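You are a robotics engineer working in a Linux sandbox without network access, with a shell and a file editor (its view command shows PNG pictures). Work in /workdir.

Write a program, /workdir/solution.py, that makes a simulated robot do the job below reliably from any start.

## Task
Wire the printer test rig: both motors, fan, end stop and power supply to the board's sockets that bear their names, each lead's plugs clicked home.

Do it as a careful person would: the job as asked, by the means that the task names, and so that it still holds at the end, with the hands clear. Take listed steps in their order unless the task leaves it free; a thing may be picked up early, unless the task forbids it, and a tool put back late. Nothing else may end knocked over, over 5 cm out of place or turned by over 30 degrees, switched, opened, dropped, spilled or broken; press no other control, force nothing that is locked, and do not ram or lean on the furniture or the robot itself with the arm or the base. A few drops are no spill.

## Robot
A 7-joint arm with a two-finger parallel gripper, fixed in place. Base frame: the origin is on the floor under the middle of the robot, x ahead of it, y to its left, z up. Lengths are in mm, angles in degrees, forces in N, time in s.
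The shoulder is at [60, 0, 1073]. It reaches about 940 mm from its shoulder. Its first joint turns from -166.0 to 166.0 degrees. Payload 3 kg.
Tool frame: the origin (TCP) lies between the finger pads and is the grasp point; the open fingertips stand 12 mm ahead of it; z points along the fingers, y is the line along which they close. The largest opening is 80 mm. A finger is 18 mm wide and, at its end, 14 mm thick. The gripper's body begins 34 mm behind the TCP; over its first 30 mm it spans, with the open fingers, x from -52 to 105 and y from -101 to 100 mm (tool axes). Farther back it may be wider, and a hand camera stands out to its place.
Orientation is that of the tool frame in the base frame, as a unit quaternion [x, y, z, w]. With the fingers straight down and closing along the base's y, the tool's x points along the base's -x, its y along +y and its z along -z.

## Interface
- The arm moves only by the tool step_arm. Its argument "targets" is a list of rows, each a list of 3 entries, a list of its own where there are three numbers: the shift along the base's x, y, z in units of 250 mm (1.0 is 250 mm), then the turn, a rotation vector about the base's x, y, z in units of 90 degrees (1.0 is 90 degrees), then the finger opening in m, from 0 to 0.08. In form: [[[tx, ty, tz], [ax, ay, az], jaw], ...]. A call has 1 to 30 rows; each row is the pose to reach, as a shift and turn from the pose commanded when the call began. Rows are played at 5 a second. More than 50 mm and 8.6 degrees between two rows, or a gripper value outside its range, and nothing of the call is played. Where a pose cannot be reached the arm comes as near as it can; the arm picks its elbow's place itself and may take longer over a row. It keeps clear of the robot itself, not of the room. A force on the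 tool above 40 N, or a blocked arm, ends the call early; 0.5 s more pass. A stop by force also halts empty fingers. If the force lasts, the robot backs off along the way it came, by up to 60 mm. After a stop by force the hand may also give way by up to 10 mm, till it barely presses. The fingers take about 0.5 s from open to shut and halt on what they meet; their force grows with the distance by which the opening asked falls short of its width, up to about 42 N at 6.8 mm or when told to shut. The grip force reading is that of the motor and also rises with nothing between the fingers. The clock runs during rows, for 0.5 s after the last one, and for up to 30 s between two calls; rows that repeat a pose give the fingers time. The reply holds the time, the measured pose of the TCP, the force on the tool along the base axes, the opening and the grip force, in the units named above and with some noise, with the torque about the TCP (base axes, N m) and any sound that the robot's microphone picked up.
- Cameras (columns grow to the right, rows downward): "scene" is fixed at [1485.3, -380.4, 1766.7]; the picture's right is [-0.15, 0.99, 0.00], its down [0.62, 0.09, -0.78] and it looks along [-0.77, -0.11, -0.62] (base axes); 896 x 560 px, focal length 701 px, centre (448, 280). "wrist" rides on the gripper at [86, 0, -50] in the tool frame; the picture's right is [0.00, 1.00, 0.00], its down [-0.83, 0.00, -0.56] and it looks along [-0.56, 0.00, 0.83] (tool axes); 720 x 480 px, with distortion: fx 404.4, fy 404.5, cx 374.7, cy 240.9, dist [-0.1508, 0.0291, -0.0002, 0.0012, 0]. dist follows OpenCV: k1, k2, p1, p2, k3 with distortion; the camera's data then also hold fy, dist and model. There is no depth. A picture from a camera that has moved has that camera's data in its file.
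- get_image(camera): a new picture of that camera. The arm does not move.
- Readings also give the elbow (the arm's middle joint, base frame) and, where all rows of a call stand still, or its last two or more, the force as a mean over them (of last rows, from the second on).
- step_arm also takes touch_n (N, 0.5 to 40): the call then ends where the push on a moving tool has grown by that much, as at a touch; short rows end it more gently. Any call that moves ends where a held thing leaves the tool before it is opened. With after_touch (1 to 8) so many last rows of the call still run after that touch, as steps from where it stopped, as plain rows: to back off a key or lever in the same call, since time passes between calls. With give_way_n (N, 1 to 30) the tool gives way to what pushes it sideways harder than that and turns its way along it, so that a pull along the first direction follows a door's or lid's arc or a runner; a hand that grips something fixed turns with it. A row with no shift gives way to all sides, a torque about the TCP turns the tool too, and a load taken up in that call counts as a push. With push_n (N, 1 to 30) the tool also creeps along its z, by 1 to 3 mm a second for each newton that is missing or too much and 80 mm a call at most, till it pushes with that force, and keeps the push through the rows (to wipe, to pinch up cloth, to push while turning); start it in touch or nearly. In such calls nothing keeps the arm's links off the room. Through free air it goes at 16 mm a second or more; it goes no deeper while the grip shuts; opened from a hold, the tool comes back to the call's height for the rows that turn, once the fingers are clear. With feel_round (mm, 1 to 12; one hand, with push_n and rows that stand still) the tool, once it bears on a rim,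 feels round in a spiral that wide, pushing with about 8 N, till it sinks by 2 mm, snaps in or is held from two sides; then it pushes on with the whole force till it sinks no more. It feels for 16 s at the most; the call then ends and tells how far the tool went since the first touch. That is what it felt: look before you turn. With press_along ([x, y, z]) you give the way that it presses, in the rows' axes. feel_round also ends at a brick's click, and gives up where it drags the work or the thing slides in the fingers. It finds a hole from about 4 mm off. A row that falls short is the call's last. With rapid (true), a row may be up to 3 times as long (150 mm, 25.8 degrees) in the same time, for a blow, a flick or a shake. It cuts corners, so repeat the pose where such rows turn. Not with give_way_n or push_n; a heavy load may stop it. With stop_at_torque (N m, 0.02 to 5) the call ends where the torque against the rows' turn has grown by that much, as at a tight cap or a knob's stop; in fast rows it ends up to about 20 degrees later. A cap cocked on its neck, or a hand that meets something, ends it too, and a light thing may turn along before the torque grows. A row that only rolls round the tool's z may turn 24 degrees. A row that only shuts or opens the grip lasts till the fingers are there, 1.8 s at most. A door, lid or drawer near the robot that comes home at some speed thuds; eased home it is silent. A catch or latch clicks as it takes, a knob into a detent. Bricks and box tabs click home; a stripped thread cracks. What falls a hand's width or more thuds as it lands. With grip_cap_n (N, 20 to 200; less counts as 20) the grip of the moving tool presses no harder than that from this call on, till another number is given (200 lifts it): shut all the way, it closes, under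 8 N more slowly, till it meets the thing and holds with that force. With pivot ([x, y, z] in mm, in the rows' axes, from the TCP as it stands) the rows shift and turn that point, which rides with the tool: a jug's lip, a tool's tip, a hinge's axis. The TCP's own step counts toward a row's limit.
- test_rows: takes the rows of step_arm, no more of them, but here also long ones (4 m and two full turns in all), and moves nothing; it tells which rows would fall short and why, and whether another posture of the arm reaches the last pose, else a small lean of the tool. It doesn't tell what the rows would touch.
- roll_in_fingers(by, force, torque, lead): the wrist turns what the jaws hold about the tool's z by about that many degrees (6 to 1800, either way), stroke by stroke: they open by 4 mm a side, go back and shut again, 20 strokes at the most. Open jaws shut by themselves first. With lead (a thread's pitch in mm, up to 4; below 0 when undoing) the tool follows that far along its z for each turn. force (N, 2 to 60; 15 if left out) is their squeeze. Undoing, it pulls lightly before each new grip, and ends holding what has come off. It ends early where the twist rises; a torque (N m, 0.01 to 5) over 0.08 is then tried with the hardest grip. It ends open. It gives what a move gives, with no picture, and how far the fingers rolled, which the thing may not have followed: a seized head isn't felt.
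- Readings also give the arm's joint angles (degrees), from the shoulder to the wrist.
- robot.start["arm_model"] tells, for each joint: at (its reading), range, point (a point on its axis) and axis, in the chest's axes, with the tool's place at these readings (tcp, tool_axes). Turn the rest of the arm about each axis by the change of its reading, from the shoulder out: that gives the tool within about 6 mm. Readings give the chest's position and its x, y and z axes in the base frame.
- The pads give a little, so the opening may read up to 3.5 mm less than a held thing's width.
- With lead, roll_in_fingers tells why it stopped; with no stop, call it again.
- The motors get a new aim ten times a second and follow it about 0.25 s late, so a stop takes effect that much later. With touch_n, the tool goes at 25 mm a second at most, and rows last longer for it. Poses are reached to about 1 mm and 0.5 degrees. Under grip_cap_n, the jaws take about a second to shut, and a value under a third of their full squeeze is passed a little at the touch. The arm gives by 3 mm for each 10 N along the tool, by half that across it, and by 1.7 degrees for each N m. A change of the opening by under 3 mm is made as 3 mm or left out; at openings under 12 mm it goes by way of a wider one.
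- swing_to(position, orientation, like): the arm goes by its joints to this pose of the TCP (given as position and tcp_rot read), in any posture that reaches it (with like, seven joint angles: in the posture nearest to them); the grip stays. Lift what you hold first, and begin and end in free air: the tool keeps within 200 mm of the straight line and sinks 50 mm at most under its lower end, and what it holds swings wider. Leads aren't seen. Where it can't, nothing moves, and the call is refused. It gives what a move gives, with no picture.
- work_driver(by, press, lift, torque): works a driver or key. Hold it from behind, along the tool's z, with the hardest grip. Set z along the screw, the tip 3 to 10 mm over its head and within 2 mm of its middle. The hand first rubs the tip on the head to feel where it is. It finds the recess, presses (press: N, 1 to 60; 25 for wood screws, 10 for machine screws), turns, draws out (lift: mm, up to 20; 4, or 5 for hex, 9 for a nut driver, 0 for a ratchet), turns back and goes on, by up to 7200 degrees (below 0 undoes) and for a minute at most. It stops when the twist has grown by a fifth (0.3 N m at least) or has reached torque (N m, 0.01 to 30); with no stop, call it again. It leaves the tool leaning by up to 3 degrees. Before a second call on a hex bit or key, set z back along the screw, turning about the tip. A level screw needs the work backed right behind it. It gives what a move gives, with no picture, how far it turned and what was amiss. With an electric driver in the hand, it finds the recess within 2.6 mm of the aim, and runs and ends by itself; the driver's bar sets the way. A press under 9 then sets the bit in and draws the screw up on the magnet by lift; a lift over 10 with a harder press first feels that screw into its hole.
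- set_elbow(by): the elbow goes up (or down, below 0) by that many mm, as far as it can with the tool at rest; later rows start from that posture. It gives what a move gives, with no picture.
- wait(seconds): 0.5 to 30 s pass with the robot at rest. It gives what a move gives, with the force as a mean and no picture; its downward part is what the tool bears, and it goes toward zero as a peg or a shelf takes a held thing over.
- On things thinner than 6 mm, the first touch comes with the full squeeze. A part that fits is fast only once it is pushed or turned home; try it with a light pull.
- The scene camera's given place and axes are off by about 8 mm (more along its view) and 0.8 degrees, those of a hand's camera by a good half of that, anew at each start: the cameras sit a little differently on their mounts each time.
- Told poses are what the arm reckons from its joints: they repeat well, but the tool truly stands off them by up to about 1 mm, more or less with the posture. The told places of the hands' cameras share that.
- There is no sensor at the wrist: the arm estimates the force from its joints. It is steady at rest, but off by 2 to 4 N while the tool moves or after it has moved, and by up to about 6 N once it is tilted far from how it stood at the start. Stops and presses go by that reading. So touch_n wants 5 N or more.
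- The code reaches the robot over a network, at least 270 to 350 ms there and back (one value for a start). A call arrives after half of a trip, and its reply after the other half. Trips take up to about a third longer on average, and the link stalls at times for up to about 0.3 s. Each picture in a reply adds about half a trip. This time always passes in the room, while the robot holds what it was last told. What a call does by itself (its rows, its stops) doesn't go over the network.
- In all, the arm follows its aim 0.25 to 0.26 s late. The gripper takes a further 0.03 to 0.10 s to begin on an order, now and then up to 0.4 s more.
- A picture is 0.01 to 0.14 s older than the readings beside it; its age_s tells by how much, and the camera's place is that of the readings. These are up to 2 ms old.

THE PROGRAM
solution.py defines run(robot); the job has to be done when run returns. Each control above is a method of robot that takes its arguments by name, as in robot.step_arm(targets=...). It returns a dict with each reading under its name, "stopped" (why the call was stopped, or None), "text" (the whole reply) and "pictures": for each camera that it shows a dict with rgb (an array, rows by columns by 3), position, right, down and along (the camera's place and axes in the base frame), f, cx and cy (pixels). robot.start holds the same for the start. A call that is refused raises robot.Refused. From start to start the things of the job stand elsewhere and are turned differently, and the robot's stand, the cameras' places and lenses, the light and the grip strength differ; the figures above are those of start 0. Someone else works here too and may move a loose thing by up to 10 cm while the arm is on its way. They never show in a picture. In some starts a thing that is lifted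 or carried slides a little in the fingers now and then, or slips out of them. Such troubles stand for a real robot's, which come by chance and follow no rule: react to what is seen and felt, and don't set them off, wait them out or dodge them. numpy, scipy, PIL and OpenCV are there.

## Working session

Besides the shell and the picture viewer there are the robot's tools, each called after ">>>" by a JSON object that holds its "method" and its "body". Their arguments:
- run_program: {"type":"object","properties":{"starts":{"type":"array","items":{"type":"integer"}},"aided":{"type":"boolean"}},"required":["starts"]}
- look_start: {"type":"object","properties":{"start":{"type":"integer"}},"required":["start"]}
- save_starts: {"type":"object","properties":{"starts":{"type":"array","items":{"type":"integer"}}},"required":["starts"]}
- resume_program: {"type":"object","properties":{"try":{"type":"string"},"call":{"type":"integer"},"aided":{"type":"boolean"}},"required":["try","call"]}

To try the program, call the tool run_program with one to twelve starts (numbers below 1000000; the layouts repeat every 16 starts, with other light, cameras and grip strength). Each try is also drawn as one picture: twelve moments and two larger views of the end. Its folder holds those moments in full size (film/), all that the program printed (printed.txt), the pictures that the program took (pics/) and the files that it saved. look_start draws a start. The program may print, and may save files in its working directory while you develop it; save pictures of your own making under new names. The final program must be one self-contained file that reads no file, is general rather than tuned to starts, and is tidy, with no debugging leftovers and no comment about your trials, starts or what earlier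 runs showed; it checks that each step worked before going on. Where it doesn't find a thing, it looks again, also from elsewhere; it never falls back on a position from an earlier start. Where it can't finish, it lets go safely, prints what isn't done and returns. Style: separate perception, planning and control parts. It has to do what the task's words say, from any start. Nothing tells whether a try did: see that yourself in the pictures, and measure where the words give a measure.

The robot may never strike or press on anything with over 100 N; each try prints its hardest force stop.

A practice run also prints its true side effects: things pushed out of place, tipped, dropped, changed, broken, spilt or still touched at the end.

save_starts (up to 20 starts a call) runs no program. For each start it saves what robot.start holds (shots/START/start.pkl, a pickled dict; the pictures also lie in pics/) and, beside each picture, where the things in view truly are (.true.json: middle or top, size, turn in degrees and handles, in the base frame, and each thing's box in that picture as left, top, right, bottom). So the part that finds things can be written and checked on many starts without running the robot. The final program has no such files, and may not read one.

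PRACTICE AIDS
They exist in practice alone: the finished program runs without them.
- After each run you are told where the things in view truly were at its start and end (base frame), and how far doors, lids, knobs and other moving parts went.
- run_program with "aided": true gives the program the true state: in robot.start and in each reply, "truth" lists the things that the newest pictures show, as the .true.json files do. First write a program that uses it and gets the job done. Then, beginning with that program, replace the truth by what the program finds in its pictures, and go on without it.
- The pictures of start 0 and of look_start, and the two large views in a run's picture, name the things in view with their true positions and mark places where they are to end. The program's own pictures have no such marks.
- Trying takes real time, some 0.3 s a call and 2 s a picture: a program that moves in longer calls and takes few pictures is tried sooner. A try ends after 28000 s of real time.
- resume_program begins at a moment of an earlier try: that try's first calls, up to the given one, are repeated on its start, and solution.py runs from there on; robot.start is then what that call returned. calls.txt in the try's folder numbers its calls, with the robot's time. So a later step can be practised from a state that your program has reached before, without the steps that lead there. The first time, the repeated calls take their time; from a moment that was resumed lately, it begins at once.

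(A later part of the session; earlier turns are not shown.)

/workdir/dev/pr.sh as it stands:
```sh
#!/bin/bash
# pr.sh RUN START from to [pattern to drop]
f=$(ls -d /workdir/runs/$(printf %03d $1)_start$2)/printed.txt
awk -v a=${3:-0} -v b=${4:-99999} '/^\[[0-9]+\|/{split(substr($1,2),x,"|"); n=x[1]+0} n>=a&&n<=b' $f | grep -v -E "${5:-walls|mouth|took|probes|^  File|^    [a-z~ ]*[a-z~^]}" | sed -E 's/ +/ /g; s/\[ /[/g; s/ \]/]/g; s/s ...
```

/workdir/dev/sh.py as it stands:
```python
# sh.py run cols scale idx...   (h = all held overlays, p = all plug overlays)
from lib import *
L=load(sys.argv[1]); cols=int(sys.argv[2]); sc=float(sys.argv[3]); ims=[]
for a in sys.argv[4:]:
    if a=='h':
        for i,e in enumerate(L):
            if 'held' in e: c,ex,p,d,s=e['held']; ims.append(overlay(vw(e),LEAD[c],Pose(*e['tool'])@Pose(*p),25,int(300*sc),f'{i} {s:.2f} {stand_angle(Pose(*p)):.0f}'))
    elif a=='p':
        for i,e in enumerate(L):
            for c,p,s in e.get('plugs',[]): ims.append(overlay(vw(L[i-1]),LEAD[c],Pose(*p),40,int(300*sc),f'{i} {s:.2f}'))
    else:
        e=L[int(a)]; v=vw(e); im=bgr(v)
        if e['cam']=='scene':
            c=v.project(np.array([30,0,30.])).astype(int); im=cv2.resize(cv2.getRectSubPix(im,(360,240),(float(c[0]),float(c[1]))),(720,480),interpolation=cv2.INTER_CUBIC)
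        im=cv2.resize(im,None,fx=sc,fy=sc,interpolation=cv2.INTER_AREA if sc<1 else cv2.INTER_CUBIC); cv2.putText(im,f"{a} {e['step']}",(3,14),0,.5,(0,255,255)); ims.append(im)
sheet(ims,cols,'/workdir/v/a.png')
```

```bash
cd /workdir; for s in 2 4; do echo == $s; dev/pr.sh 33 $s 0 9999 'walls|mouth|took|probes|^  File|wall |swing|^\.\.\.' | cut -c1-120; done
```

```text
== 2
[0|0] find_rig green 
 rig [611.8 -5.1 879.2] -0.03 mount [4.6 0.3 -3.8] [-0.28, 0.2, 0.12] [0.9800000190734863, 1.0099999904632568, 1.0199999
[10|15] pick green board Y MOTOR
 #7 plug [13.6 299.6 5.9] dir 156 dip 0 roll 2 sc 0.94 err [-0.9 -0.3 -0.3] 1
 #7 plug [32.6 343.6 5.5] dir 156 dip 0 roll 1 sc 0.93 err [-0.8 -0.3 -0.6] 1
 grasp [-23.5 -0. 0.] [16.3 298.4 13.] open 29 w 16.0 cost 1.5 others 113
 grasp [-23.6 -0. 0.] [35.4 342.4 13.] open 28 w 16.0 cost 1.6 others 222
 #9 held [4.5 6.4] 93 sc 0.63 w 15 exp [3.3 7.3] 89 true [2. 5.5] [92, 88]
[23|33] stand_up green board Y MOTOR
 #10 held [-5.8 11.6] -1 sc 0.59@-1 0.53@87 w 15 exp [-2.2 8.6] 11 true [-7. 10.9] [54, 0]
 #11 hanging [9.3 -9.3 0.]
[39|68] insert green board Y MOTOR
 #12 held [-6.3 11.8] 1 sc 0.46@1 0.52@-1 0.43@66 0.42@66 w 15 exp [-5.8 11.6] -1 true [-7.2 11.1] [0, -2]
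 push 5.4/5 5.0/11 3.5/11 2.8/12 -0.1/7 True grip 26.1
[53|94] pick green Y MOTOR
 #15 plug [68.9 133.4 50.] dir 89 dip -11 roll 21 sc 0.93 err [-2.3 -0.3 -1.1] 5
 grasp [-90.8 -10. 0.] [68.8 129.3 55.6] open 35 w 16.0 cost 13.1 others 3426
 #17 held [2.8 7.5] 90 sc 0.30 w 17 exp [2.8 7.5] 90 true [4.4 5.7] [87, 73]
[66|114] stand_up green Y MOTOR
 #18 held [-4.5 9.5] 19 sc 0.70@19 0.36@86 w 15 exp [-3.1 8.9] 19 true [-4.6 8.7] [30, 20]
[80|140] insert green Y MOTOR
 #19 held [-4.6 9.5] 21 sc 0.59 w 15 exp [-4.5 9.5] 19 true [-6. 9.2] [19, 19]
 push 5.9/5 5.5/10 3.6/11 3.4/13 0.2/9 True grip 26.5
[95|173] pick red board FAN
 #22 none; truth [array([56.3, 217.6, 6.1]), array([78.4, 203.6, 6.1])]
 #25 none; truth [array([56.3, 217.6, 6.1]), array([78.4, 203.6, 6.1])]
 #28 plug [55.2 217.7 6.] dir -111 dip 4 roll 5 sc 0.91 err [-1.1 0.1 -0.1] 5
 #28 plug [77.1 203.5 6.3] dir -126 dip 6 roll 5 sc 0.90 err [-1.3 -0.1 0.1] 6
 grasp [69.4 -0. 0.] [56.3 220.5 13.] open 30 w 16.0 cost 9.6 others 933
 grasp [54.3 -0. 0.] [78.8 205.9 13.3] open 30 w 16.0 cost 9.7 others 1513
 [117] [78.5 205. 23.4] F [1.2 -0.3 1.7] w 29.7 0.1 STOP4 the force on the tool cha
fan lead: something is in the way of the fingers
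[121|215] pick red board FAN
 #32 plug [54.6 218.6 5.7] dir -112 dip 1 roll 2 sc 0.87 err [-1.7 0. -0.4] 1
 #32 plug [77.4 204. 5.4] dir -127 dip -1 roll 2 sc 0.86 err [-1. 0.4 -0.7] 1
 grasp [68.1 -0. 0.] [55.7 221.4 13.] open 29 w 16.0 cost 9.5 others 754
 grasp [73.3 -0. 0.] [79.2 206.4 13.] open 35 w 16.0 cost 12.5 others 723
 [131] [55.5 220.7 23.6] F [-0.2 -0.7 0.9] w 28.8 0.1 STOP4 the force on the tool cha
fan lead: something is in the way of the fingers
[135|240] pick red board FAN
 #36 plug [54.6 218.7 5.5] dir -112 dip 1 roll 4 sc 0.92 err [-1.7 0.1 -0.6] 2
 #36 plug [79.5 203.7 5.5] dir -126 dip -1 roll 4 sc 0.91 err [-1.9 0.2 -0.6] 1
 grasp [88.2 -0. 0.] [55.7 221.5 13.] open 35 w 16.0 cost 12.4 others 746
 grasp [73.9 -0. 0.] [81.3 206.1 13.] open 35 w 16.0 cost 12.6 others 720
 [145] [80.8 206.3 23.5] F [1.8 -0.9 0.1] w 35.0 0.1 STOP4 the force on the tool cha
fan lead: something is in the way of the fingers
[149|266] pick red board FAN
 #40 plug [53.6 219.2 5.7] dir -113 dip 0 roll 5 sc 0.93 err [-1.7 -0.4 -0.4] 1
 #40 plug [79.4 203.7 5.7] dir -126 dip -1 roll 4 sc 0.91 err [-2. 0.2 -0.5] 1
 grasp [97.4 -0. 0.] [54.7 222. 13.] open 38 w 16.0 cost 11.5 others 736
 grasp [33.8 -10. -0.] [82.4 207. 14.3] open 35 w 16.0 cost 13.0 others 709
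fan lead: the fingers did not close squarely on the plug
[164|294] pick red board FAN
 #44 plug [54.1 219.5 5.9] dir -112 dip 1 roll 5 sc 0.93 err [-1.1 -0.1 -0.2] 2
 #44 plug [79.3 203. 5.9] dir -127 dip -1 roll 5 sc 0.91 err [-1.1 -0.6 -0.3] 1
 grasp [48. -0. 0.] [55.3 222.3 13.] open 35 w 16.0 cost 12.5 others 737
 grasp [33.4 -10. 0.] [82.4 206.2 14.3] open 35 w 16.0 cost 12.8 others 711
 [174] [83.4 207.2 22.6] F [1. 0.9 1.7] w 35.0 0.1 STOP4 the force on the tool cha
fan lead: something is in the way of the fingers
[178|320] pick red board FAN
 #48 plug [53.6 220.1 5.7] dir -113 dip 0 roll 6 sc 0.93 err [-0.7 0.5 -0.4] 1
 #48 plug [79.4 203. 5.7] dir -126 dip -1 roll 5 sc 0.91 err [-1. -0.6 -0.4] 1
 grasp [97.4 -20. 0.] [54.2 226.4 15.5] open 32 w 16.0 cost 12.0 others 744
 grasp [53.6 -0. 0.] [81.2 205.4 13.] open 30 w 16.0 cost 13.8 others 710
 #50 held [0.2 10.] 73 sc 0.73 w 15 exp [2. 11.1] 72 true [0.2 9.] [74, 66]
[191|343] stand_up red board FAN
 #51 held [-6.4 10.7] 8 sc 0.75@8 0.58@13 w 15 exp [-6.3 10.4] 11 true [-6.7 9.8] [25, 9]
 #52 hanging [10.6 -19.1 0.]
[204|372] insert red board FAN
 #53 held [-5.6 10.2] 7 sc 0.73 w 15 exp [-6.4 10.7] 8 true [-7.5 10.4] [9, 7]
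 push 6.2/8 5.7/11 4.7/12 4.0/12 1.0/5 True grip 26.6
[218|397] pick red FAN
 #56 plug [49.4 71. 20.7] dir 97 dip -2 roll 58 sc 0.80 err [-1.8 -0.6 0.5] 163
 grasp [-73. -0. 0.] [49.8 68. 35.] open 34 w 11.0 cost 20.0 others 207
 #58 held [2.7 15.] 89 sc 0.30 w 10 exp [2.7 15.] 89 true [5. 17.4] [90, 90]
[231|418] stand_up red FAN
 [241] [62. -108.4 46.9] F [0.6 -0.1 -0.5] w 0.0 20.2 STOP2 the held thing left the t
fan lead: STOP2 the held thing left the t
[245|444] pick red FAN
 #61 plug [37.9 -91.9 22.1] dir 74 dip -51 roll 3 sc 0.90 err [-3.1 1.3 -1.4] 92
 grasp None
fan lead: no plug can be gripped where it lies
Traceback (most recent call last):
<run_path>.OutOfReach: no plug can be gripped where it lies

During handling of the above exception, another exception occurred:

Traceback (most recent call last):
<run_path>.Enough
cpu 72 
== 4
[0|0] find_rig green 
 rig [513.9 -3.8 879.8] 0.03 mount [-4.1 2.5 -10.7] [-0.08, 0.16, 0.35] [1.0099999904632568, 1.0, 0.9900000095367432]
[10|14] pick green board Y MOTOR
 #7 plug [25.7 311.5 5.] dir 153 dip 0 roll 1 sc 0.93 err [0.9 0.9 -0.5] 1
 #7 plug [47.6 354.4 4.7] dir 153 dip 0 roll 0 sc 0.93 err [1.8 1.9 -0.9] 0
 grasp [-27.3 -0. 0.] [28.4 310.1 13.] open 28 w 16.0 cost 1.5 others 158
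 grasp [-27.4 -0. 0.] [50.3 353.1 13.] open 28 w 16.0 cost 1.5 others 250
 #9 held [2.9 6.5] 92 sc 0.66 w 15 exp [2.5 7.7] 89 true [2.9 6.4] [92, 88]
[23|33] stand_up green board Y MOTOR
 #10 held [-1.9 9.3] 47 sc 0.81@47 0.84@47 w 15 exp [-0.5 7.7] 42 true [-1.6 8.5] [47, 7]
[37|56] stand_up green board Y MOTOR
 #11 held [-7.1 9.9] 18 sc 0.59@18 0.58@18 w 15 exp [-5.5 9.3] 11 true [-5.9 9.2] [18, 16]
 #12 hanging [17.2 10.3 0.]
[48|82] insert green board Y MOTOR
 #13 held [-6.9 10.2] 17 sc 0.72 w 15 exp [-7.1 9.9] 18 true [-6.2 9.5] [20, 16]
 push 5.9/7 4.0/10 3.4/12 0.9/8 True grip 31.0
[61|104] pick green Y MOTOR
 #16 plug [85.6 125.7 47.2] dir 98 dip 3 roll 9 sc 0.92 err [0.3 1.4 -0.4] 5
 grasp [-82.1 -0. 0.] [86. 122.7 54.] open 31 w 16.0 cost 10.1 others 2363
 #18 held [3.3 5.4] 84 sc 0.76 w 15 exp [3. 6.9] 84 true [1.4 5.5] [83, 97]
[74|125] stand_up green Y MOTOR
 #19 held [-1.9 7.8] 44 sc 0.72@44 0.72@44 w 15 exp [-0.1 6.5] 34 true [-1.3 6.6] [46, 2]
[89|152] stand_up green Y MOTOR
 #20 held [-5.3 8.] 20 sc 0.70@20 0.70@20 w 15 exp [-4.5 7.8] 15 true [-4.8 7.7] [24, 18]
[98|165] insert green Y MOTOR
 #21 held [-6. 8.7] 20 sc 0.75 w 15 exp [-5.3 8.] 20 true [-5.4 7.8] [22, 18]
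 push 5.8/7 4.4/9 4.0/13 1.1/9 True grip 30.6
[112|195] pick red board FAN
 #24 plug [24.2 213.4 5.2] dir 168 dip 1 roll 2 sc 0.92 err [1.5 1.7 -0.4] 1
 #24 plug [31.4 244.6 5.3] dir 177 dip 1 roll 1 sc 0.92 err [0.6 0.9 -0.3] 1
 grasp [-32.4 -0. 0.] [27.2 212.7 13.] open 29 w 16.0 cost 12.1 others 585
 grasp [16.5 -0. 0.] [34.4 244.5 13.] open 35 w 16.0 cost 9.6 others 625
 [122] [34.5 244.9 23.2] F [-0.4 0.5 1.4] w 35.0 0.0 STOP4 the force on the tool cha
fan lead: something is in the way of the fingers
[126|220] pick red board FAN
 posture [-41. -34. 51. 117. 26. 87. 3.] -> [24. -19. 1. 118. 0. 80. 25.]
 #28 plug [24.5 211.9 5.6] dir 167 dip 1 roll 0 sc 0.92 err [0.7 1.3 0.1] 1
 #28 plug [31.3 244.6 5.7] dir 176 dip 1 roll 0 sc 0.92 err [0.5 0.9 0.2] 1
 grasp [-33. -0. 0.] [27.4 211.2 13.] open 29 w 16.0 cost 10.4 others 587
 grasp [-4.1 -10. -0.] [36.3 244.3 17.2] open 22 w 16.0 cost 9.0 others 603
 #30 held [3.7 12.1] 82 sc 0.74 w 15 exp [3.4 12.3] 79 true [4.6 11.9] [82, 78]
[141|248] stand_up red board FAN
 #31 held [-7.3 16.4] 2 sc 0.78@2 0.30@82 w 15 exp [-5.8 14.2] 11 true [-6.8 15.4] [31, 3]
 #32 hanging [-1.7 -27.5 0.]
[155|280] insert red board FAN
 #33 held [-6.3 15.8] 10 sc 0.60 w 15 exp [-7.3 16.4] 2 true [-6.5 16.4] [7, -3]
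 push 6.7/8 5.6/10 5.1/11 4.5/13 1.2/8 True grip 31.2
[169|304] pick red FAN
 #36 plug [46.7 39.4 20.8] dir 103 dip 16 roll 45 sc 0.90 err [0.5 0.2 0.1] 141
 grasp None
fan lead: no plug can be gripped where it lies
[177|322] unplug red board FAN
 [181] [-2.9 -0.3 67.8] F [0.2 0.5 -0.7] w 15.4 30.7 pop
 #37 held [1.1 8.1] 8 sc 0.72 w 15 exp [-0.4 9.1] 13 true [0.9 8.4] [17, 9]
fan lead: the plug can not go in as it is held
[183|333] put_down red 
 #38 hanging [7.7 -10.8 0.]
[192|353] pick red FAN
 #41 plug [25.2 243.3 11.2] dir -124 dip 34 roll 88 sc 0.93 err [1.6 1.7 -1.6] 67
 #41 plug [109.6 267.3 6.8] dir 39 dip -3 roll 89 sc 0.82 err [1.8 0.7 -1.8] 28
 grasp [55.9 -0. 0.] [26.6 245.3 19.2] open 24 w 11.0 cost 5.5 others 76
 grasp [-151.3 -10. 0.] [106.1 264.8 14.4] open 26 w 11.0 cost 6.5 others 108
fan lead: the fingers did not close squarely on the plug
[207|375] pick red FAN
 #45 plug [105.7 277.1 5.1] dir 55 dip -3 roll 2 sc 0.90 err [0.1 -0. -0.4] 176
 #45 plug [39.3 257.4 5.6] dir -147 dip 3 roll 4 sc 0.80 err [1.4 1.9 0.1] 176
 grasp [-135.4 -0. 0.] [104. 274.6 13.] open 31 w 16.0 cost 4.1 others 108
 grasp [32.7 -0. 0.] [41.8 259. 13.] open 29 w 16.0 cost 3.3 others 307
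 #47 held [4.1 7.2] 93 sc 0.61 w 15 exp [2.8 7.4] 87 true [5.1 7.7] [89, 91]
[220|394] stand_up red FAN
 #48 held [-4.1 12.4] 21 sc 0.74@21 0.47@86 w 15 exp [-3. 9.3] 11 true [-3.2 12.3] [15, 19]
 #49 hanging [-33.8 11.7 0.]
[236|430] insert red FAN
 #50 held [-4.4 12.7] 20 sc 0.73 w 15 exp [-4.1 12.4] 21 true [-4. 12.2] [19, 23]
 push 6.3/6 5.3/9 4.5/13 4.0/13 1.0/9 True grip 30.3
[250|454] pick red board FAN
 #53 plug [44.5 -203. 9.1] dir -76 dip 1 roll 78 sc 0.93 err [1.4 2.8 -0.5] 165
 grasp [103.9 -0. 8.] [44.7 -199.8 16.5] open 24 w 11.0 cost 6.4 others 75
 #55 held [4. 6.4] 89 sc 0.78 w 10 exp [3. 7.5] 87 true [4.8 6.9] [90, 84]
[263|474] stand_up red board FAN
 #56 held [-3.4 11.5] 48 sc 0.62@48 0.61@48 w 10 exp [-0.3 7.8] 38 true [-2.4 11.] [25, 25]
[277|496] stand_up red board FAN
 [280] [0.5 -56. 44.7] F [-0.2 1.8 0.8] w 10.1 30.8 STOP4 the force on the tool cha
fan lead: something is in the way of the plug
[281|508] put_down red 
[288|522] pick red board FAN
 #59 plug [50. -212.9 11.8] dir -69 dip 35 roll 86 sc 0.91 err [1.3 2.5 -1.] 71
 grasp [111.1 -0. 0.] [49.1 -210.6 19.8] open 24 w 11.0 cost 5.6 others 111
 #61 held [1.6 7.9] 51 sc 0.54 w 10 exp [1.6 8.1] 54 true [2.8 8.] [-1, 1]
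[301|546] stand_up red board FAN
 [304] [-0.3 -51.2 44.5] F [0.4 2.6 -0.4] w 10.3 30.9 STOP4 the force on the tool cha
fan lead: something is in the way of the plug
[305|556] put_down red 
[312|571] pick red board FAN
 #64 plug [53. -214. 11.8] dir -69 dip 33 roll 86 sc 0.91 err [1.3 2.4 -1.] 73
 grasp [110.7 -0. 0.] [52.1 -211.6 19.7] open 24 w 11.0 cost 5.6 others 111
 #66 held [3.2 8.1] 53 sc 0.65 w 10 exp [3. 8.4] 56 true [3.5 8.4] [0, 1]
[325|593] stand_up red board FAN
 [328] [-0.6 -48.7 45.9] F [-0.6 1. 1.4] w 10.3 30.9 STOP4 the force on the tool cha
fan lead: something is in the way of the plug
Traceback (most recent call last):
<run_path>.Setback: something is in the way of the plug

During handling of the above exception, another exception occurred:

Traceback (most recent call last):
<run_path>.Enough
cpu 68 
```

```bash
cd /workdir; for s in 0 1; do echo == $s; dev/pr.sh 33 $s 0 9999 'walls|mouth|took|probes|^  File|wall |swing|^\.\.\.|push.*True' | sed '/^Traceback/,$d' | cut -c1-110; done
```

```text
== 0
[0|0] find_rig green 
 rig [500.5 -365. 879.7] -45.06 mount [-0.2 1. 3.6] [-0.14, -0.46, 0.13] [1.0, 1.0099999904632568, 0.990000009
[10|16] pick green board Y MOTOR
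 #7 plug [-40.2 317.7 6.] dir 146 dip 0 roll 3 sc 0.95 err [-1.1 0.9 0.4] 0
 #7 plug [-14.3 358.1 5.7] dir 146 dip -2 roll 2 sc 0.94 err [-0.6 0.3 0.] 2
 grasp [-34. -0. 0.] [-37.7 316. 13.] open 29 w 16.0 cost 1.6 others 226
 grasp [-33.6 -0. 0.] [-11.8 356.5 13.] open 29 w 16.0 cost 2.0 others 362
 #9 held [2.4 7.2] 91 sc 0.61 w 15 exp [3.3 7.3] 90 true [0.3 7.3] [90, 90]
[23|36] stand_up green board Y MOTOR
 #10 held [-2.1 9.4] 52 sc 0.81@52 0.80@52 w 15 exp [-1. 8.2] 43 true [-1.9 8.4] [52, 4]
[36|58] stand_up green board Y MOTOR
 #11 held [-6. 10.2] 23 sc 0.78@23 0.79@23 w 15 exp [-5.8 9.3] 15 true [-5.6 10.1] [21, 21]
 #12 hanging [15.3 -0.3 0.]
[48|86] insert green board Y MOTOR
 #13 held [-6.1 10.5] 22 sc 0.68 w 15 exp [-6. 10.2] 23 true [-7.7 10.7] [23, 21]
[63|113] pick green Y MOTOR
 #16 plug [91. 119.8 47.8] dir 97 dip 3 roll 8 sc 0.92 err [-1.9 0.4 0.1] 4
 grasp [-83.4 -0. 0.] [91.4 116.9 54.3] open 31 w 16.0 cost 10.0 others 2571
 #18 held [2.6 6.] 84 sc 0.70 w 15 exp [2.8 6.4] 85 true [1.1 5.7] [85, 95]
[76|135] stand_up green Y MOTOR
 #19 held [-2.1 8.6] 49 sc 0.67@49 0.68@49 w 15 exp [-0.5 6.8] 38 true [-1.2 7.3] [50, 6]
[91|162] stand_up green Y MOTOR
 #20 held [-6.1 9.7] 26 sc 0.58@26 0.61@25 w 15 exp [-4.9 8.6] 19 true [-5.2 8.2] [27, 23]
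[99|175] insert green Y MOTOR
 #21 held [-5.9 9.6] 26 sc 0.62 w 15 exp [-6.1 9.7] 26 true [-6.5 8.8] [30, 22]
[115|210] pick red board FAN
 #24 none; truth [array([74.2, 183.1, 7.5]), array([53.1, 185.8, 5.6])]
 #27 none; truth [array([74.2, 183.1, 7.5]), array([53.1, 185.8, 5.6])]
 #30 none; truth [array([74.2, 183.1, 7.5]), array([53.1, 185.8, 5.6])]
 #33 none; truth [array([74.2, 183.1, 7.5]), array([53.1, 185.8, 5.6])]
 #36 none; truth [array([74.2, 183.1, 7.5]), array([53.1, 185.8, 5.6])]
 #39 none; truth [array([74.2, 183.1, 7.5]), array([53.1, 185.8, 5.6])]
 #42 none; truth [array([74.2, 183.1, 7.5]), array([53.1, 185.8, 5.6])]
fan lead: no loose plug was found
[161|279] pick red board FAN
 #45 none; truth [array([74.2, 183.1, 7.5]), array([53.1, 185.8, 5.6])]
 #48 none; truth [array([74.2, 183.1, 7.5]), array([53.1, 185.8, 5.6])]
 #51 none; truth [array([74.2, 183.1, 7.5]), array([53.1, 185.8, 5.6])]
 #54 none; truth [array([74.2, 183.1, 7.5]), array([53.1, 185.8, 5.6])]
 #57 none; truth [array([74.2, 183.1, 7.5]), array([53.1, 185.8, 5.6])]
 #60 none; truth [array([74.2, 183.1, 7.5]), array([53.1, 185.8, 5.6])]
 #63 none; truth [array([74.2, 183.1, 7.5]), array([53.1, 185.8, 5.6])]
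fan lead: no loose plug was found
[207|351] pick red board FAN
 #66 none; truth [array([74.2, 183.1, 7.5]), array([53.1, 185.8, 5.6])]
 #69 none; truth [array([74.2, 183.1, 7.5]), array([53.1, 185.8, 5.6])]
 #72 none; truth [array([74.2, 183.1, 7.5]), array([53.1, 185.8, 5.6])]
 #75 none; truth [array([74.2, 183.1, 7.5]), array([53.1, 185.8, 5.6])]
 #78 none; truth [array([74.2, 183.1, 7.5]), array([53.1, 185.8, 5.6])]
 #81 none; truth [array([74.2, 183.1, 7.5]), array([53.1, 185.8, 5.6])]
 #84 none; truth [array([74.2, 183.1, 7.5]), array([53.1, 185.8, 5.6])]
fan lead: no loose plug was found
[253|420] pick red board FAN
 #87 none; truth [array([74.2, 183.1, 7.5]), array([53.1, 185.8, 5.6])]
 #90 none; truth [array([74.2, 183.1, 7.5]), array([53.1, 185.8, 5.6])]
 #93 none; truth [array([74.2, 183.1, 7.5]), array([53.1, 185.8, 5.6])]
 #96 none; truth [array([74.2, 183.1, 7.5]), array([53.1, 185.8, 5.6])]
 #99 none; truth [array([74.2, 183.1, 7.5]), array([53.1, 185.8, 5.6])]
 #102 none; truth [array([74.2, 183.1, 7.5]), array([53.1, 185.8, 5.6])]
 #105 none; truth [array([74.2, 183.1, 7.5]), array([53.1, 185.8, 5.6])]
fan lead: no loose plug was found
[299|488] pick red board FAN
 #108 none; truth [array([74.2, 183.1, 7.5]), array([53.1, 185.8, 5.6])]
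 #111 none; truth [array([74.2, 183.1, 7.5]), array([53.1, 185.8, 5.6])]
 #114 none; truth [array([74.2, 183.1, 7.5]), array([53.1, 185.8, 5.6])]
 #117 none; truth [array([74.2, 183.1, 7.5]), array([53.1, 185.8, 5.6])]
 #120 none; truth [array([74.2, 183.1, 7.5]), array([53.1, 185.8, 5.6])]
 #123 none; truth [array([74.2, 183.1, 7.5]), array([53.1, 185.8, 5.6])]
 #126 none; truth [array([74.2, 183.1, 7.5]), array([53.1, 185.8, 5.6])]
fan lead: no loose plug was found
[345|557] pick red board FAN
 #129 none; truth [array([74.2, 183.1, 7.5]), array([53.1, 185.8, 5.6])]
 #132 none; truth [array([74.2, 183.1, 7.5]), array([53.1, 185.8, 5.6])]
 #135 none; truth [array([74.2, 183.1, 7.5]), array([53.1, 185.8, 5.6])]
 #138 none; truth [array([74.2, 183.1, 7.5]), array([53.1, 185.8, 5.6])]
 #141 none; truth [array([74.2, 183.1, 7.5]), array([53.1, 185.8, 5.6])]
 #144 none; truth [array([74.2, 183.1, 7.5]), array([53.1, 185.8, 5.6])]
 #147 none; truth [array([74.2, 183.1, 7.5]), array([53.1, 185.8, 5.6])]
fan lead: no loose plug was found
[391|629] pick red board FAN
 #150 none; truth [array([74.2, 183.1, 7.5]), array([53.1, 185.8, 5.6])]
 #153 none; truth [array([74.2, 183.1, 7.5]), array([53.1, 185.8, 5.6])]
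 #156 none; truth [array([74.2, 183.1, 7.5]), array([53.1, 185.8, 5.6])]
 #159 none; truth [array([74.2, 183.1, 7.5]), array([53.1, 185.8, 5.6])]
 #162 none; truth [array([74.2, 183.1, 7.5]), array([53.1, 185.8, 5.6])]
 #165 none; truth [array([74.2, 183.1, 7.5]), array([53.1, 185.8, 5.6])]
 #168 none; truth [array([74.2, 183.1, 7.5]), array([53.1, 185.8, 5.6])]
fan lead: no loose plug was found
== 1
[0|0] find_rig green 
 rig [713.2 -4.8 878.9] 0.17 mount [3.6 1.5 6.9] [0.06, 0.41, -0.31] [0.9800000190734863, 1.0199999809265137, 
[12|18] pick green board Y MOTOR
 #8 plug [105.5 336.4 5.8] dir 161 dip 1 roll 2 sc 0.92 err [0.3 1. -0.6] 1
 #8 plug [90.5 290.8 6.2] dir 162 dip 1 roll 0 sc 0.91 err [-0.6 0.4 -0.2] 1
 grasp [-8.7 16. 0.] [105.7 335.8 15.3] open 31 w 16.0 cost 6.5 others 161
 grasp [-17.8 8. 0.] [92.3 290.2 14.1] open 28 w 16.0 cost 5.8 others 166
 #10 held [3.2 7.8] 97 sc 0.30 w 16 exp [3.2 7.8] 97 true [4. 4.2] [95, 101]
[25|38] stand_up green board Y MOTOR
 #11 held [-5.4 10.1] 7 sc 0.68@7 0.45@78 w 15 exp [-3.4 9.4] 19 true [-6.7 10.3] [52, 8]
 #12 hanging [12.9 -5.4 0.]
[41|74] insert green board Y MOTOR
 #13 held [-5. 9.9] 13 sc 0.70 w 15 exp [-5.4 10.1] 7 true [-5.1 9.7] [10, 4]
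[55|98] pick green Y MOTOR
 #16 plug [63.4 117. 47.8] dir 92 dip -7 roll 9 sc 0.93 err [0.3 -0.1 -1.5] 1
 grasp [-88.1 -10. 0.] [63.5 112.7 55.4] open 31 w 16.0 cost 10.3 others 3543
 #18 held [3. 7.4] 87 sc 0.71 w 15 exp [3.3 8.7] 88 true [2.9 6.8] [86, 74]
[68|118] stand_up green Y MOTOR
 #19 held [-3.6 9.5] 28 sc 0.67@28 0.30@87 w 16 exp [-2.2 8.8] 23 true [-4.8 9.5] [30, 28]
[82|143] insert green Y MOTOR
 #20 held [-3.8 9.7] 28 sc 0.72 w 16 exp [-3.6 9.5] 28 true [-4.7 8.3] [28, 28]
[98|177] pick red board FAN
 #23 plug [23. 239.7 5.9] dir 176 dip 0 roll 1 sc 0.94 err [1. -0. -0.5] 0
 #23 plug [30.8 287.5 5.9] dir 171 dip 0 roll 5 sc 0.93 err [0.6 -0.1 -0.4] 0
 grasp [-23.8 -0. 0.] [26. 239.5 13.] open 35 w 16.0 cost 4.3 others 21
 grasp [-9.1 -0. 0.] [33.7 287.1 13.] open 30 w 16.0 cost 1.7 others 54
 #25 held [4.1 7.9] 97 sc 0.60 w 15 exp [3.3 7.7] 89 true [3.8 6.9] [96, 84]
[111|197] stand_up red board FAN
 #26 held [-4.6 11.6] 15 sc 0.74@15 0.30@97 w 15 exp [-2.8 10.] 19 true [-6.1 11.6] [35, 15]
 #27 hanging [6.9 -23.7 0.]
[127|232] insert red board FAN
 #28 held [-4.8 11.7] 17 sc 0.72 w 15 exp [-4.6 11.6] 15 true [-5.1 11.3] [17, 13]
[141|255] pick red FAN
 #31 plug [43.9 66. 20.7] dir 96 dip 8 roll 40 sc 0.92 err [-0.1 -0.2 0.3] 157
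 grasp None
fan lead: no plug can be gripped where it lies
[149|272] unplug red board FAN
 [151] [-8.8 -0.4 57.3] F [-1.7 0.2 -0.5] w 24.0 0.1 STOP7 the force on the tool cha
fan lead: something is in the way of the fingers
[155|282] check red 
[161|288] unplug red board FAN
 [163] [-8.9 -0. 57.1] F [-1.8 0.4 1.3] w 23.5 0.1 STOP7 the force on the tool cha
fan lead: something is in the way of the fingers
[167|298] check red 
[173|304] unplug red board FAN
 [175] [-9.2 0.7 57.1] F [-2.8 -0.4 0.] w 24.0 0.1 STOP7 the force on the tool cha
fan lead: something is in the way of the fingers
[179|314] check red 
[185|319] unplug red board FAN
 [189] [-4.8 -0.9 66.7] F [0.1 1. -2.1] w 15.2 30.0 pop
 #41 held [-0.6 5.7] 18 sc 0.60 w 15 exp [-2.4 7.9] 21 true [-1.6 5.1] [24, 18]
 #42 hanging [0. 0. 0.]
[193|342] insert red FAN
 #43 held [-0.7 5.7] 19 sc 0.67 w 15 exp [-0.6 5.7] 18 true [-1.5 5.5] [18, 18]
[207|365] pick red board FAN
 #46 plug [56.2 -241.6 8.5] dir -125 dip 1 roll 31 sc 0.93 err [-0.1 1.3 -0.8] 2
 grasp [55.2 -0. 8.] [58.9 -239.8 17.3] open 36 w 16.0 cost 13.4 others 505
 #48 held [2. 10.1] 89 sc 0.30 w 17 exp [2. 10.1] 89 true [2.5 8.8] [91, 89]
[220|384] stand_up red board FAN
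 #49 held [-1.7 14.1] 63 sc 0.83@63 0.84@63 w 15 exp [-1.2 10.9] 54 true [-2.2 13.6] [63, 3]
[233|404] stand_up red board FAN
 #50 held [-8.3 14.6] 19 sc 0.30@19 0.30@63 0.30@10 0.30@50 0.30@90 w 15 exp [-8.3 14.6] 19 true [-10.3 16.3] 
[242|421] insert red board FAN
 #51 held [-8.3 14.6] 19 sc 0.30@19 0.30@10 0.30@50 0.30@90 w 15 exp [-8.3 14.6] 19 true [-9.9 15.1] [30, 8]
 push 8.4/12 8.4/14 8.3/16 8.6/16 7.7/14 8.6/18 7.1/15 7.1/18 8.0/19 5.9/17 7.3/20 2.7/10 False grip 28.7
 #52 held [-10.1 12.2] -1 sc 0.63 w 15 exp [-8.3 14.6] 19 true [-11.9 11.8] [62, 0]
[262|468] insert red board FAN
 #53 held [-9.6 12.] 7 sc 0.59 w 15 exp [-10.1 12.2] -1 true [-10.1 12.2] [2, -4]
 [266] [-11.6 -0.3 48.5] F [-0.6 -0.2 -1.6] w 0.5 0.1 STOP8 the held thing left the t
fan lead: STOP8 the held thing left the t
[270|484] pick red board FAN
 #56 none; truth [array([61.5, -104.4, 35.9]), array([25.1, -10.3, 29.7])]
 #59 plug [24.9 -10.3 29.2] dir -147 dip 43 roll 44 sc 0.94 err [-0.1 -0. -0.5] 27
 grasp [3.2 -0. -8.] [26.7 -8. 38.9] open 30 w 16.0 cost 7.0 others 628
 [286] [26.1 -8.9 39.6] F [-0.8 -1.4 0.7] w 29.0 0.0 STOP4 the force on the tool cha
 [287] [27.1 -7.8 45.5] F [-1.2 -0.9 6.] w 0.0 2.3 STOP1 the held thing left the t
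fan lead: the fingers did not close squarely on the plug
[291|516] pick red board FAN
 #63 plug [31.1 -9.1 23.6] dir -162 dip 2 roll 56 sc 0.91 err [-0.1 1. -1.8] 2
 grasp [17.7 -0. 8.] [34.5 -10.2 38.6] open 26 w 11.0 cost 25.1 others 993
fan lead: no plug can be gripped where it lies
```

```bash
cd /workdir; python3 dev/sh.py 33.2 3 0.7 6 27 55; cp v/a.png v/b.png; python3 dev/sh.py 33.4 3 0.7 6 23 35; python3 -c "
import cv2,numpy as np
a=cv2.imread('/workdir/v/a.png');b=cv2.imread('/workdir/v/b.png');cv2.imwrite('/workdir/v/a.png',np.vstack([b,a]))"
```

```text
(no output)
```

View /workdir/v/a.png

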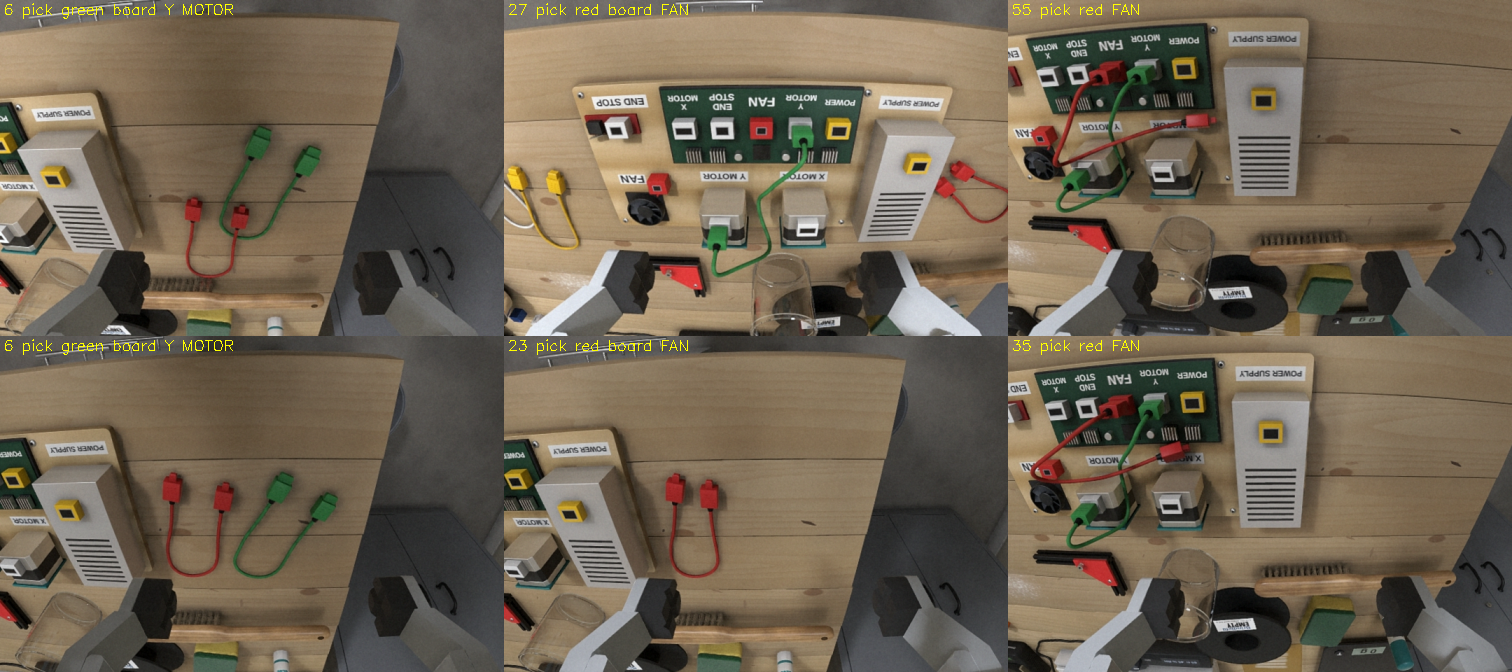

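```bash
cd /workdir; for s in 6 8; do echo == $s; dev/pr.sh 33 $s 0 9999 'walls|mouth|took|probes|^  File|wall |swing|^\.\.\.|push.*True|grasp \[|held.*sc 0.[5-9]|^\[.*(stand_up|insert)|rig' | sed '/^Traceback/,$d' | cut -c1-100; done; python3 dev/sh.py 33.0 3 0.7 22 23 24; cat dev/t16.py
```

```text
== 6
[10|14] pick green board Y MOTOR
 #7 plug [-44.4 377.2 5.2] dir 180 dip -1 roll 1 sc 0.95 err [1.7 0.7 -0.9] 1
 #7 plug [-44.6 329.1 5.6] dir 180 dip -1 roll 1 sc 0.95 err [1.4 0.5 -0.6] 1
 #12 hanging [3.7 18.3 0.]
[62|105] pick green Y MOTOR
 #16 plug [88.3 132.7 47.3] dir 100 dip 1 roll 7 sc 0.93 err [1.3 0.3 -0.9] 4
[104|182] pick red board FAN
 #23 plug [114.5 268.2 5.3] dir -175 dip 1 roll 0 sc 0.90 err [1.3 0.3 -0.8] 1
 #23 plug [117.9 220.2 5.1] dir -175 dip 1 roll 4 sc 0.90 err [0.7 0.2 -1.] 2
 #27 hanging [20.9 0.6 0.]
[146|257] pick red FAN
 #31 plug [39. 105.5 47.1] dir 94 dip 0 roll 4 sc 0.94 err [0.9 0.3 -1.] 4
[197|347] pick yellow board POWER
 posture [-93. -4. 69. 100. 4. 82. -25.] -> [-40. -2. 18. 100. 1. 81. -22.]
 #39 none; truth [array([120.2, -221.3, 6.1]), array([99.2, -265.3, 6.1])]
 #42 plug [101.6 -264.9 4.7] dir 154 dip 0 roll 6 sc 0.90 err [2.4 0.4 -1.4] 1
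 #42 plug [122. -221.7 4.9] dir 154 dip 0 roll 7 sc 0.90 err [1.8 -0.4 -1.3] 1
 #48 hanging [-15.5 -24.1 0.]
[267|467] pick yellow POWER SUPPLY
 #52 plug [29.3 189.3 25.8] dir 113 dip 30 roll 7 sc 0.91 err [0.6 -0.8 -0.6] 116
[306|537] pick blue board X MOTOR
 #59 plug [65.7 -383.2 4.5] dir -159 dip -1 roll 1 sc 0.91 err [2.2 -0.2 -1.6] 1
 #59 plug [83.1 -427.9 4.7] dir -157 dip 0 roll 14 sc 0.89 err [1.5 0.1 -1.5] 1
 [316] [67.8 -381.9 15.8] F [0.8 0.2 2.9] w 28.4 0.0 STOP4 the force on the tool cha
 #62 hanging [18.6 -7.3 0.]
 #64 hanging [20.5 -16.4 0.]
[353|627] pick blue X MOTOR
 #68 plug [25.6 -179.7 8.8] dir -128 dip 21 roll 6 sc 0.93 err [1.7 1.2 -2.5] 5
[390|695] pick white board END STOP
 #75 plug [-8.3 -322. 7.4] dir -174 dip 0 roll 6 sc 0.91 err [0.3 0.3 1.2] 0
 #75 plug [-0.9 -369.7 7.3] dir 180 dip 0 roll 2 sc 0.87 err [0.6 0.6 1.1] 1
 #78 held [-2.3 9.2] 52 sc 0.46@52 0.30@91 0.49@52 0.51@52 0.45@52 w 15 exp [-0.1 7.6] 43 true [-2. 
end stop lead: the plug can not go in as it is held
[433|765] put_down white 
 #81 hanging [0. 0. 0.]
[443|788] pick white board END STOP
 #84 plug [17.8 -326. 7.6] dir 157 dip 8 roll 17 sc 0.92 err [1.4 0.5 -1.6] 3
 #84 plug [89.5 -397.7 4.9] dir -35 dip -2 roll 2 sc 0.86 err [1.8 0.2 -1.2] 2
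 #86 held [3.3 10.1] 90 sc 0.30 w 16 exp [3.3 10.1] 90 true [3.4 9.1] [92, 104]
 #87 hanging [27.6 -30.4 0.]
 #89 hanging [-8.8 -14.8 0.]
 #90 held [-5.6 12.1] 4 sc 0.46@4 0.45@1 0.48@1 0.30@90 w 15 exp [-5.3 11.8] 5 true [-5.8 12.3] [6, 
[489|876] pick white END STOP
 #93 plug [52.8 -190.7 8.7] dir -112 dip 10 roll 2 sc 0.93 err [-0.1 0. 0.4] 0
[529|945] check white 
 posture [-120. -16. 86. 98. 16. 84. -36.] -> [-33. 0. 8. 98. 0. 81. -24.]
All ten plugs have clicked home.
cpu 89 
== 8
[10|15] pick green board Y MOTOR
 #7 plug [103.3 343.7 4.9] dir -143 dip 2 roll 1 sc 0.92 err [0.8 0.2 -0.1] 3
 #7 plug [131.9 304.8 4.7] dir -142 dip 2 roll 5 sc 0.91 err [1.5 0.5 -0.3] 3
 #11 hanging [17.4 3. 0.]
[54|96] pick green Y MOTOR
 #15 plug [89.8 126.1 47.5] dir 96 dip 3 roll 6 sc 0.92 err [0.5 -0.7 0.5] 5
[97|178] pick red board FAN
 #22 plug [16.1 227.4 5.6] dir 168 dip 1 roll 1 sc 0.93 err [0.9 -1.1 0.6] 1
 #22 plug [26.1 273. 5.8] dir 165 dip 0 roll 1 sc 0.93 err [0.7 -0.4 0.8] 0
 #27 hanging [10.1 29.1 0.]
[152|281] pick red FAN
 #31 plug [79.8 113.4 47.3] dir 106 dip 5 roll 5 sc 0.92 err [0.4 -0.5 0.2] 2
 #31 plug [-0.3 3.3 48.3] dir -63 dip 50 roll 65 sc 0.77 err [-0.1 2.7 12.8] 40
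[194|366] pick yellow board POWER
 #38 none; truth [array([-1.6, -212.3, 5.]), array([1.2, -260.3, 5.])]
 posture [-42. -24. 44. 115. 17. 83. -3.] -> [11. -16. 0. 116. 0. 80. 11.]
 #41 plug [-1.3 -212.8 5.2] dir -177 dip 0 roll 3 sc 0.91 err [0.3 -0.5 0.2] 1
 #41 plug [1.8 -260.6 5.1] dir -177 dip 0 roll 2 sc 0.91 err [0.6 -0.2 0.1] 1
 #46 hanging [-5. -26.8 0.]
[254|476] pick yellow POWER SUPPLY
 #50 plug [23.7 190. 23.5] dir 107 dip 35 roll 23 sc 0.92 err [0.2 -1.9 0.2] 108
[293|551] pick blue board X MOTOR
 #57 plug [7.1 -410.8 5.2] dir 171 dip 0 roll 1 sc 0.91 err [0.6 -1.3 0.2] 1
 #57 plug [-0.3 -458.5 4.8] dir 171 dip -1 roll 4 sc 0.91 err [1.3 -1. -0.2] 1
 #60 hanging [12.3 -10.6 0.]
 #62 hanging [17.7 -10.2 0.]
[339|641] pick blue X MOTOR
 #66 plug [28.1 -181.1 10.4] dir -119 dip 13 roll 43 sc 0.95 err [-0.1 -0. 0.3] 8
[379|713] pick white board END STOP
 #73 plug [-49. -310.2 7.] dir -167 dip -2 roll 8 sc 0.91 err [0. -1.1 2.] 2
 #73 plug [-38.3 -356.8 6.4] dir -167 dip -1 roll 3 sc 0.89 err [-0. -0.7 1.4] 1
 #76 held [-0.4 9.6] 50 sc 0.30@50 0.30@82 w 15 exp [-0.4 9.6] 50 true [-4.3 14.1] [66, -4]
 #77 held [-4.6 9.9] 11 sc 0.30@11 0.30@50 0.37@21 0.30@50 0.30@90 w 15 exp [-4.6 9.9] 11 true [-10.
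 #78 hanging [-7.8 -14.9 0.]
 #79 held [-4.6 9.9] 11 sc 0.30@11 0.30@10 0.30@50 0.38@108 w 15 exp [-4.6 9.9] 11 true [-8.7 16.1] 
 push 8.1/11 8.0/11 7.6/15 7.4/14 7.0/16 6.4/15 6.4/15 5.7/16 4.7/16 4.4/17 2.7/16 2.0/18 False grip
 #80 held [-10.6 0.7] 104 sc 0.30@11 0.30@10 0.30@50 0.51@104 w 15 exp [-4.6 9.9] 11 true [-11.2 11.
end stop lead: the plug can not be stood up as it is held
[434|825] put_down white 
 #81 hanging [-13.9 -16.3 0.]
 [439] [-0.1 -235.5 22.] F [-0.6 -1.4 3.] w 14.6 33.1 STOP6 the force on the tool cha
[443|846] pick white board END STOP
 #84 plug [27.7 -243.3 12.8] dir -178 dip 30 roll 39 sc 0.92 err [0.6 -0.7 0.5] 21
 #84 plug [136.6 -308.2 8.9] dir -2 dip -3 roll 88 sc 0.72 err [-0.4 -0.5 0.9] 28
 #88 hanging [-10.6 -18.7 0.]
[482|924] pick white END STOP
 posture [-131. 27. 127. 113. -21. 84. 1.] -> [-18. -14. 1. 114. 0. 80. -17.]
 #92 plug [3.3 -183.4 7.7] dir -130 dip 11 roll 6 sc 0.91 err [-0. -0.4 0.6] 1
 #95 held [0. 11.] 57 sc 0.41@57 0.30@83 w 15 exp [-0.8 10.6] 55 true [-2.8 12.9] [56, 10]
 #96 held [-5.5 12.4] 19 sc 0.34@19 0.30@57 0.34@20 0.38@22 0.30@90 w 15 exp [-4.5 11.7] 19 true [-6
 #97 held [-5.4 12.6] 24 sc 0.39@24 0.40@24 0.46@29 0.30@90 w 15 exp [-5.5 12.4] 19 true [-5.6 12.9]
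[534|1030] check white 
All ten plugs have clicked home.
cpu 103 
from lib import *
O={0:(494,-361,-44),1:(712,6,0),4:(514,-4,0),5:(518,-110,0),3:(669,-106,0),14:(710,93,0)}
for s,(x,y,a) in O.items():
    P=Planner(rig_pose(x,y,880,a).inv([60,0,1073])); print('start',s); t=time.time()
    for l in LEADS:
        out=[[f for f,_ in P.layings(l)]]
        for k,sock in enumerate((l.board,l.device)):
            near=np.array(PARKING[l.board][0] if k else (30,300 if l.colour in('red','green') else -300,0),float)
            for b,ac in ((90,0),(104,0),(90,1)):
                h=upright(b,ac)+[4,0,-1.5+5*ac]
                w=P.swing(l,h,sock,near); out.append(w and f"{w.wall.point[0]:.0f},{w.wall.point[1]:.0f}L{hand_angles(w.turns[0])[1]:.0f}d{w.depths[0]:.0f}")
            P.plugged.add(sock)
        print(' ',l.colour,len(out[0]),out[0][-1],*out[1:])
    print(round(time.time()-t))
```

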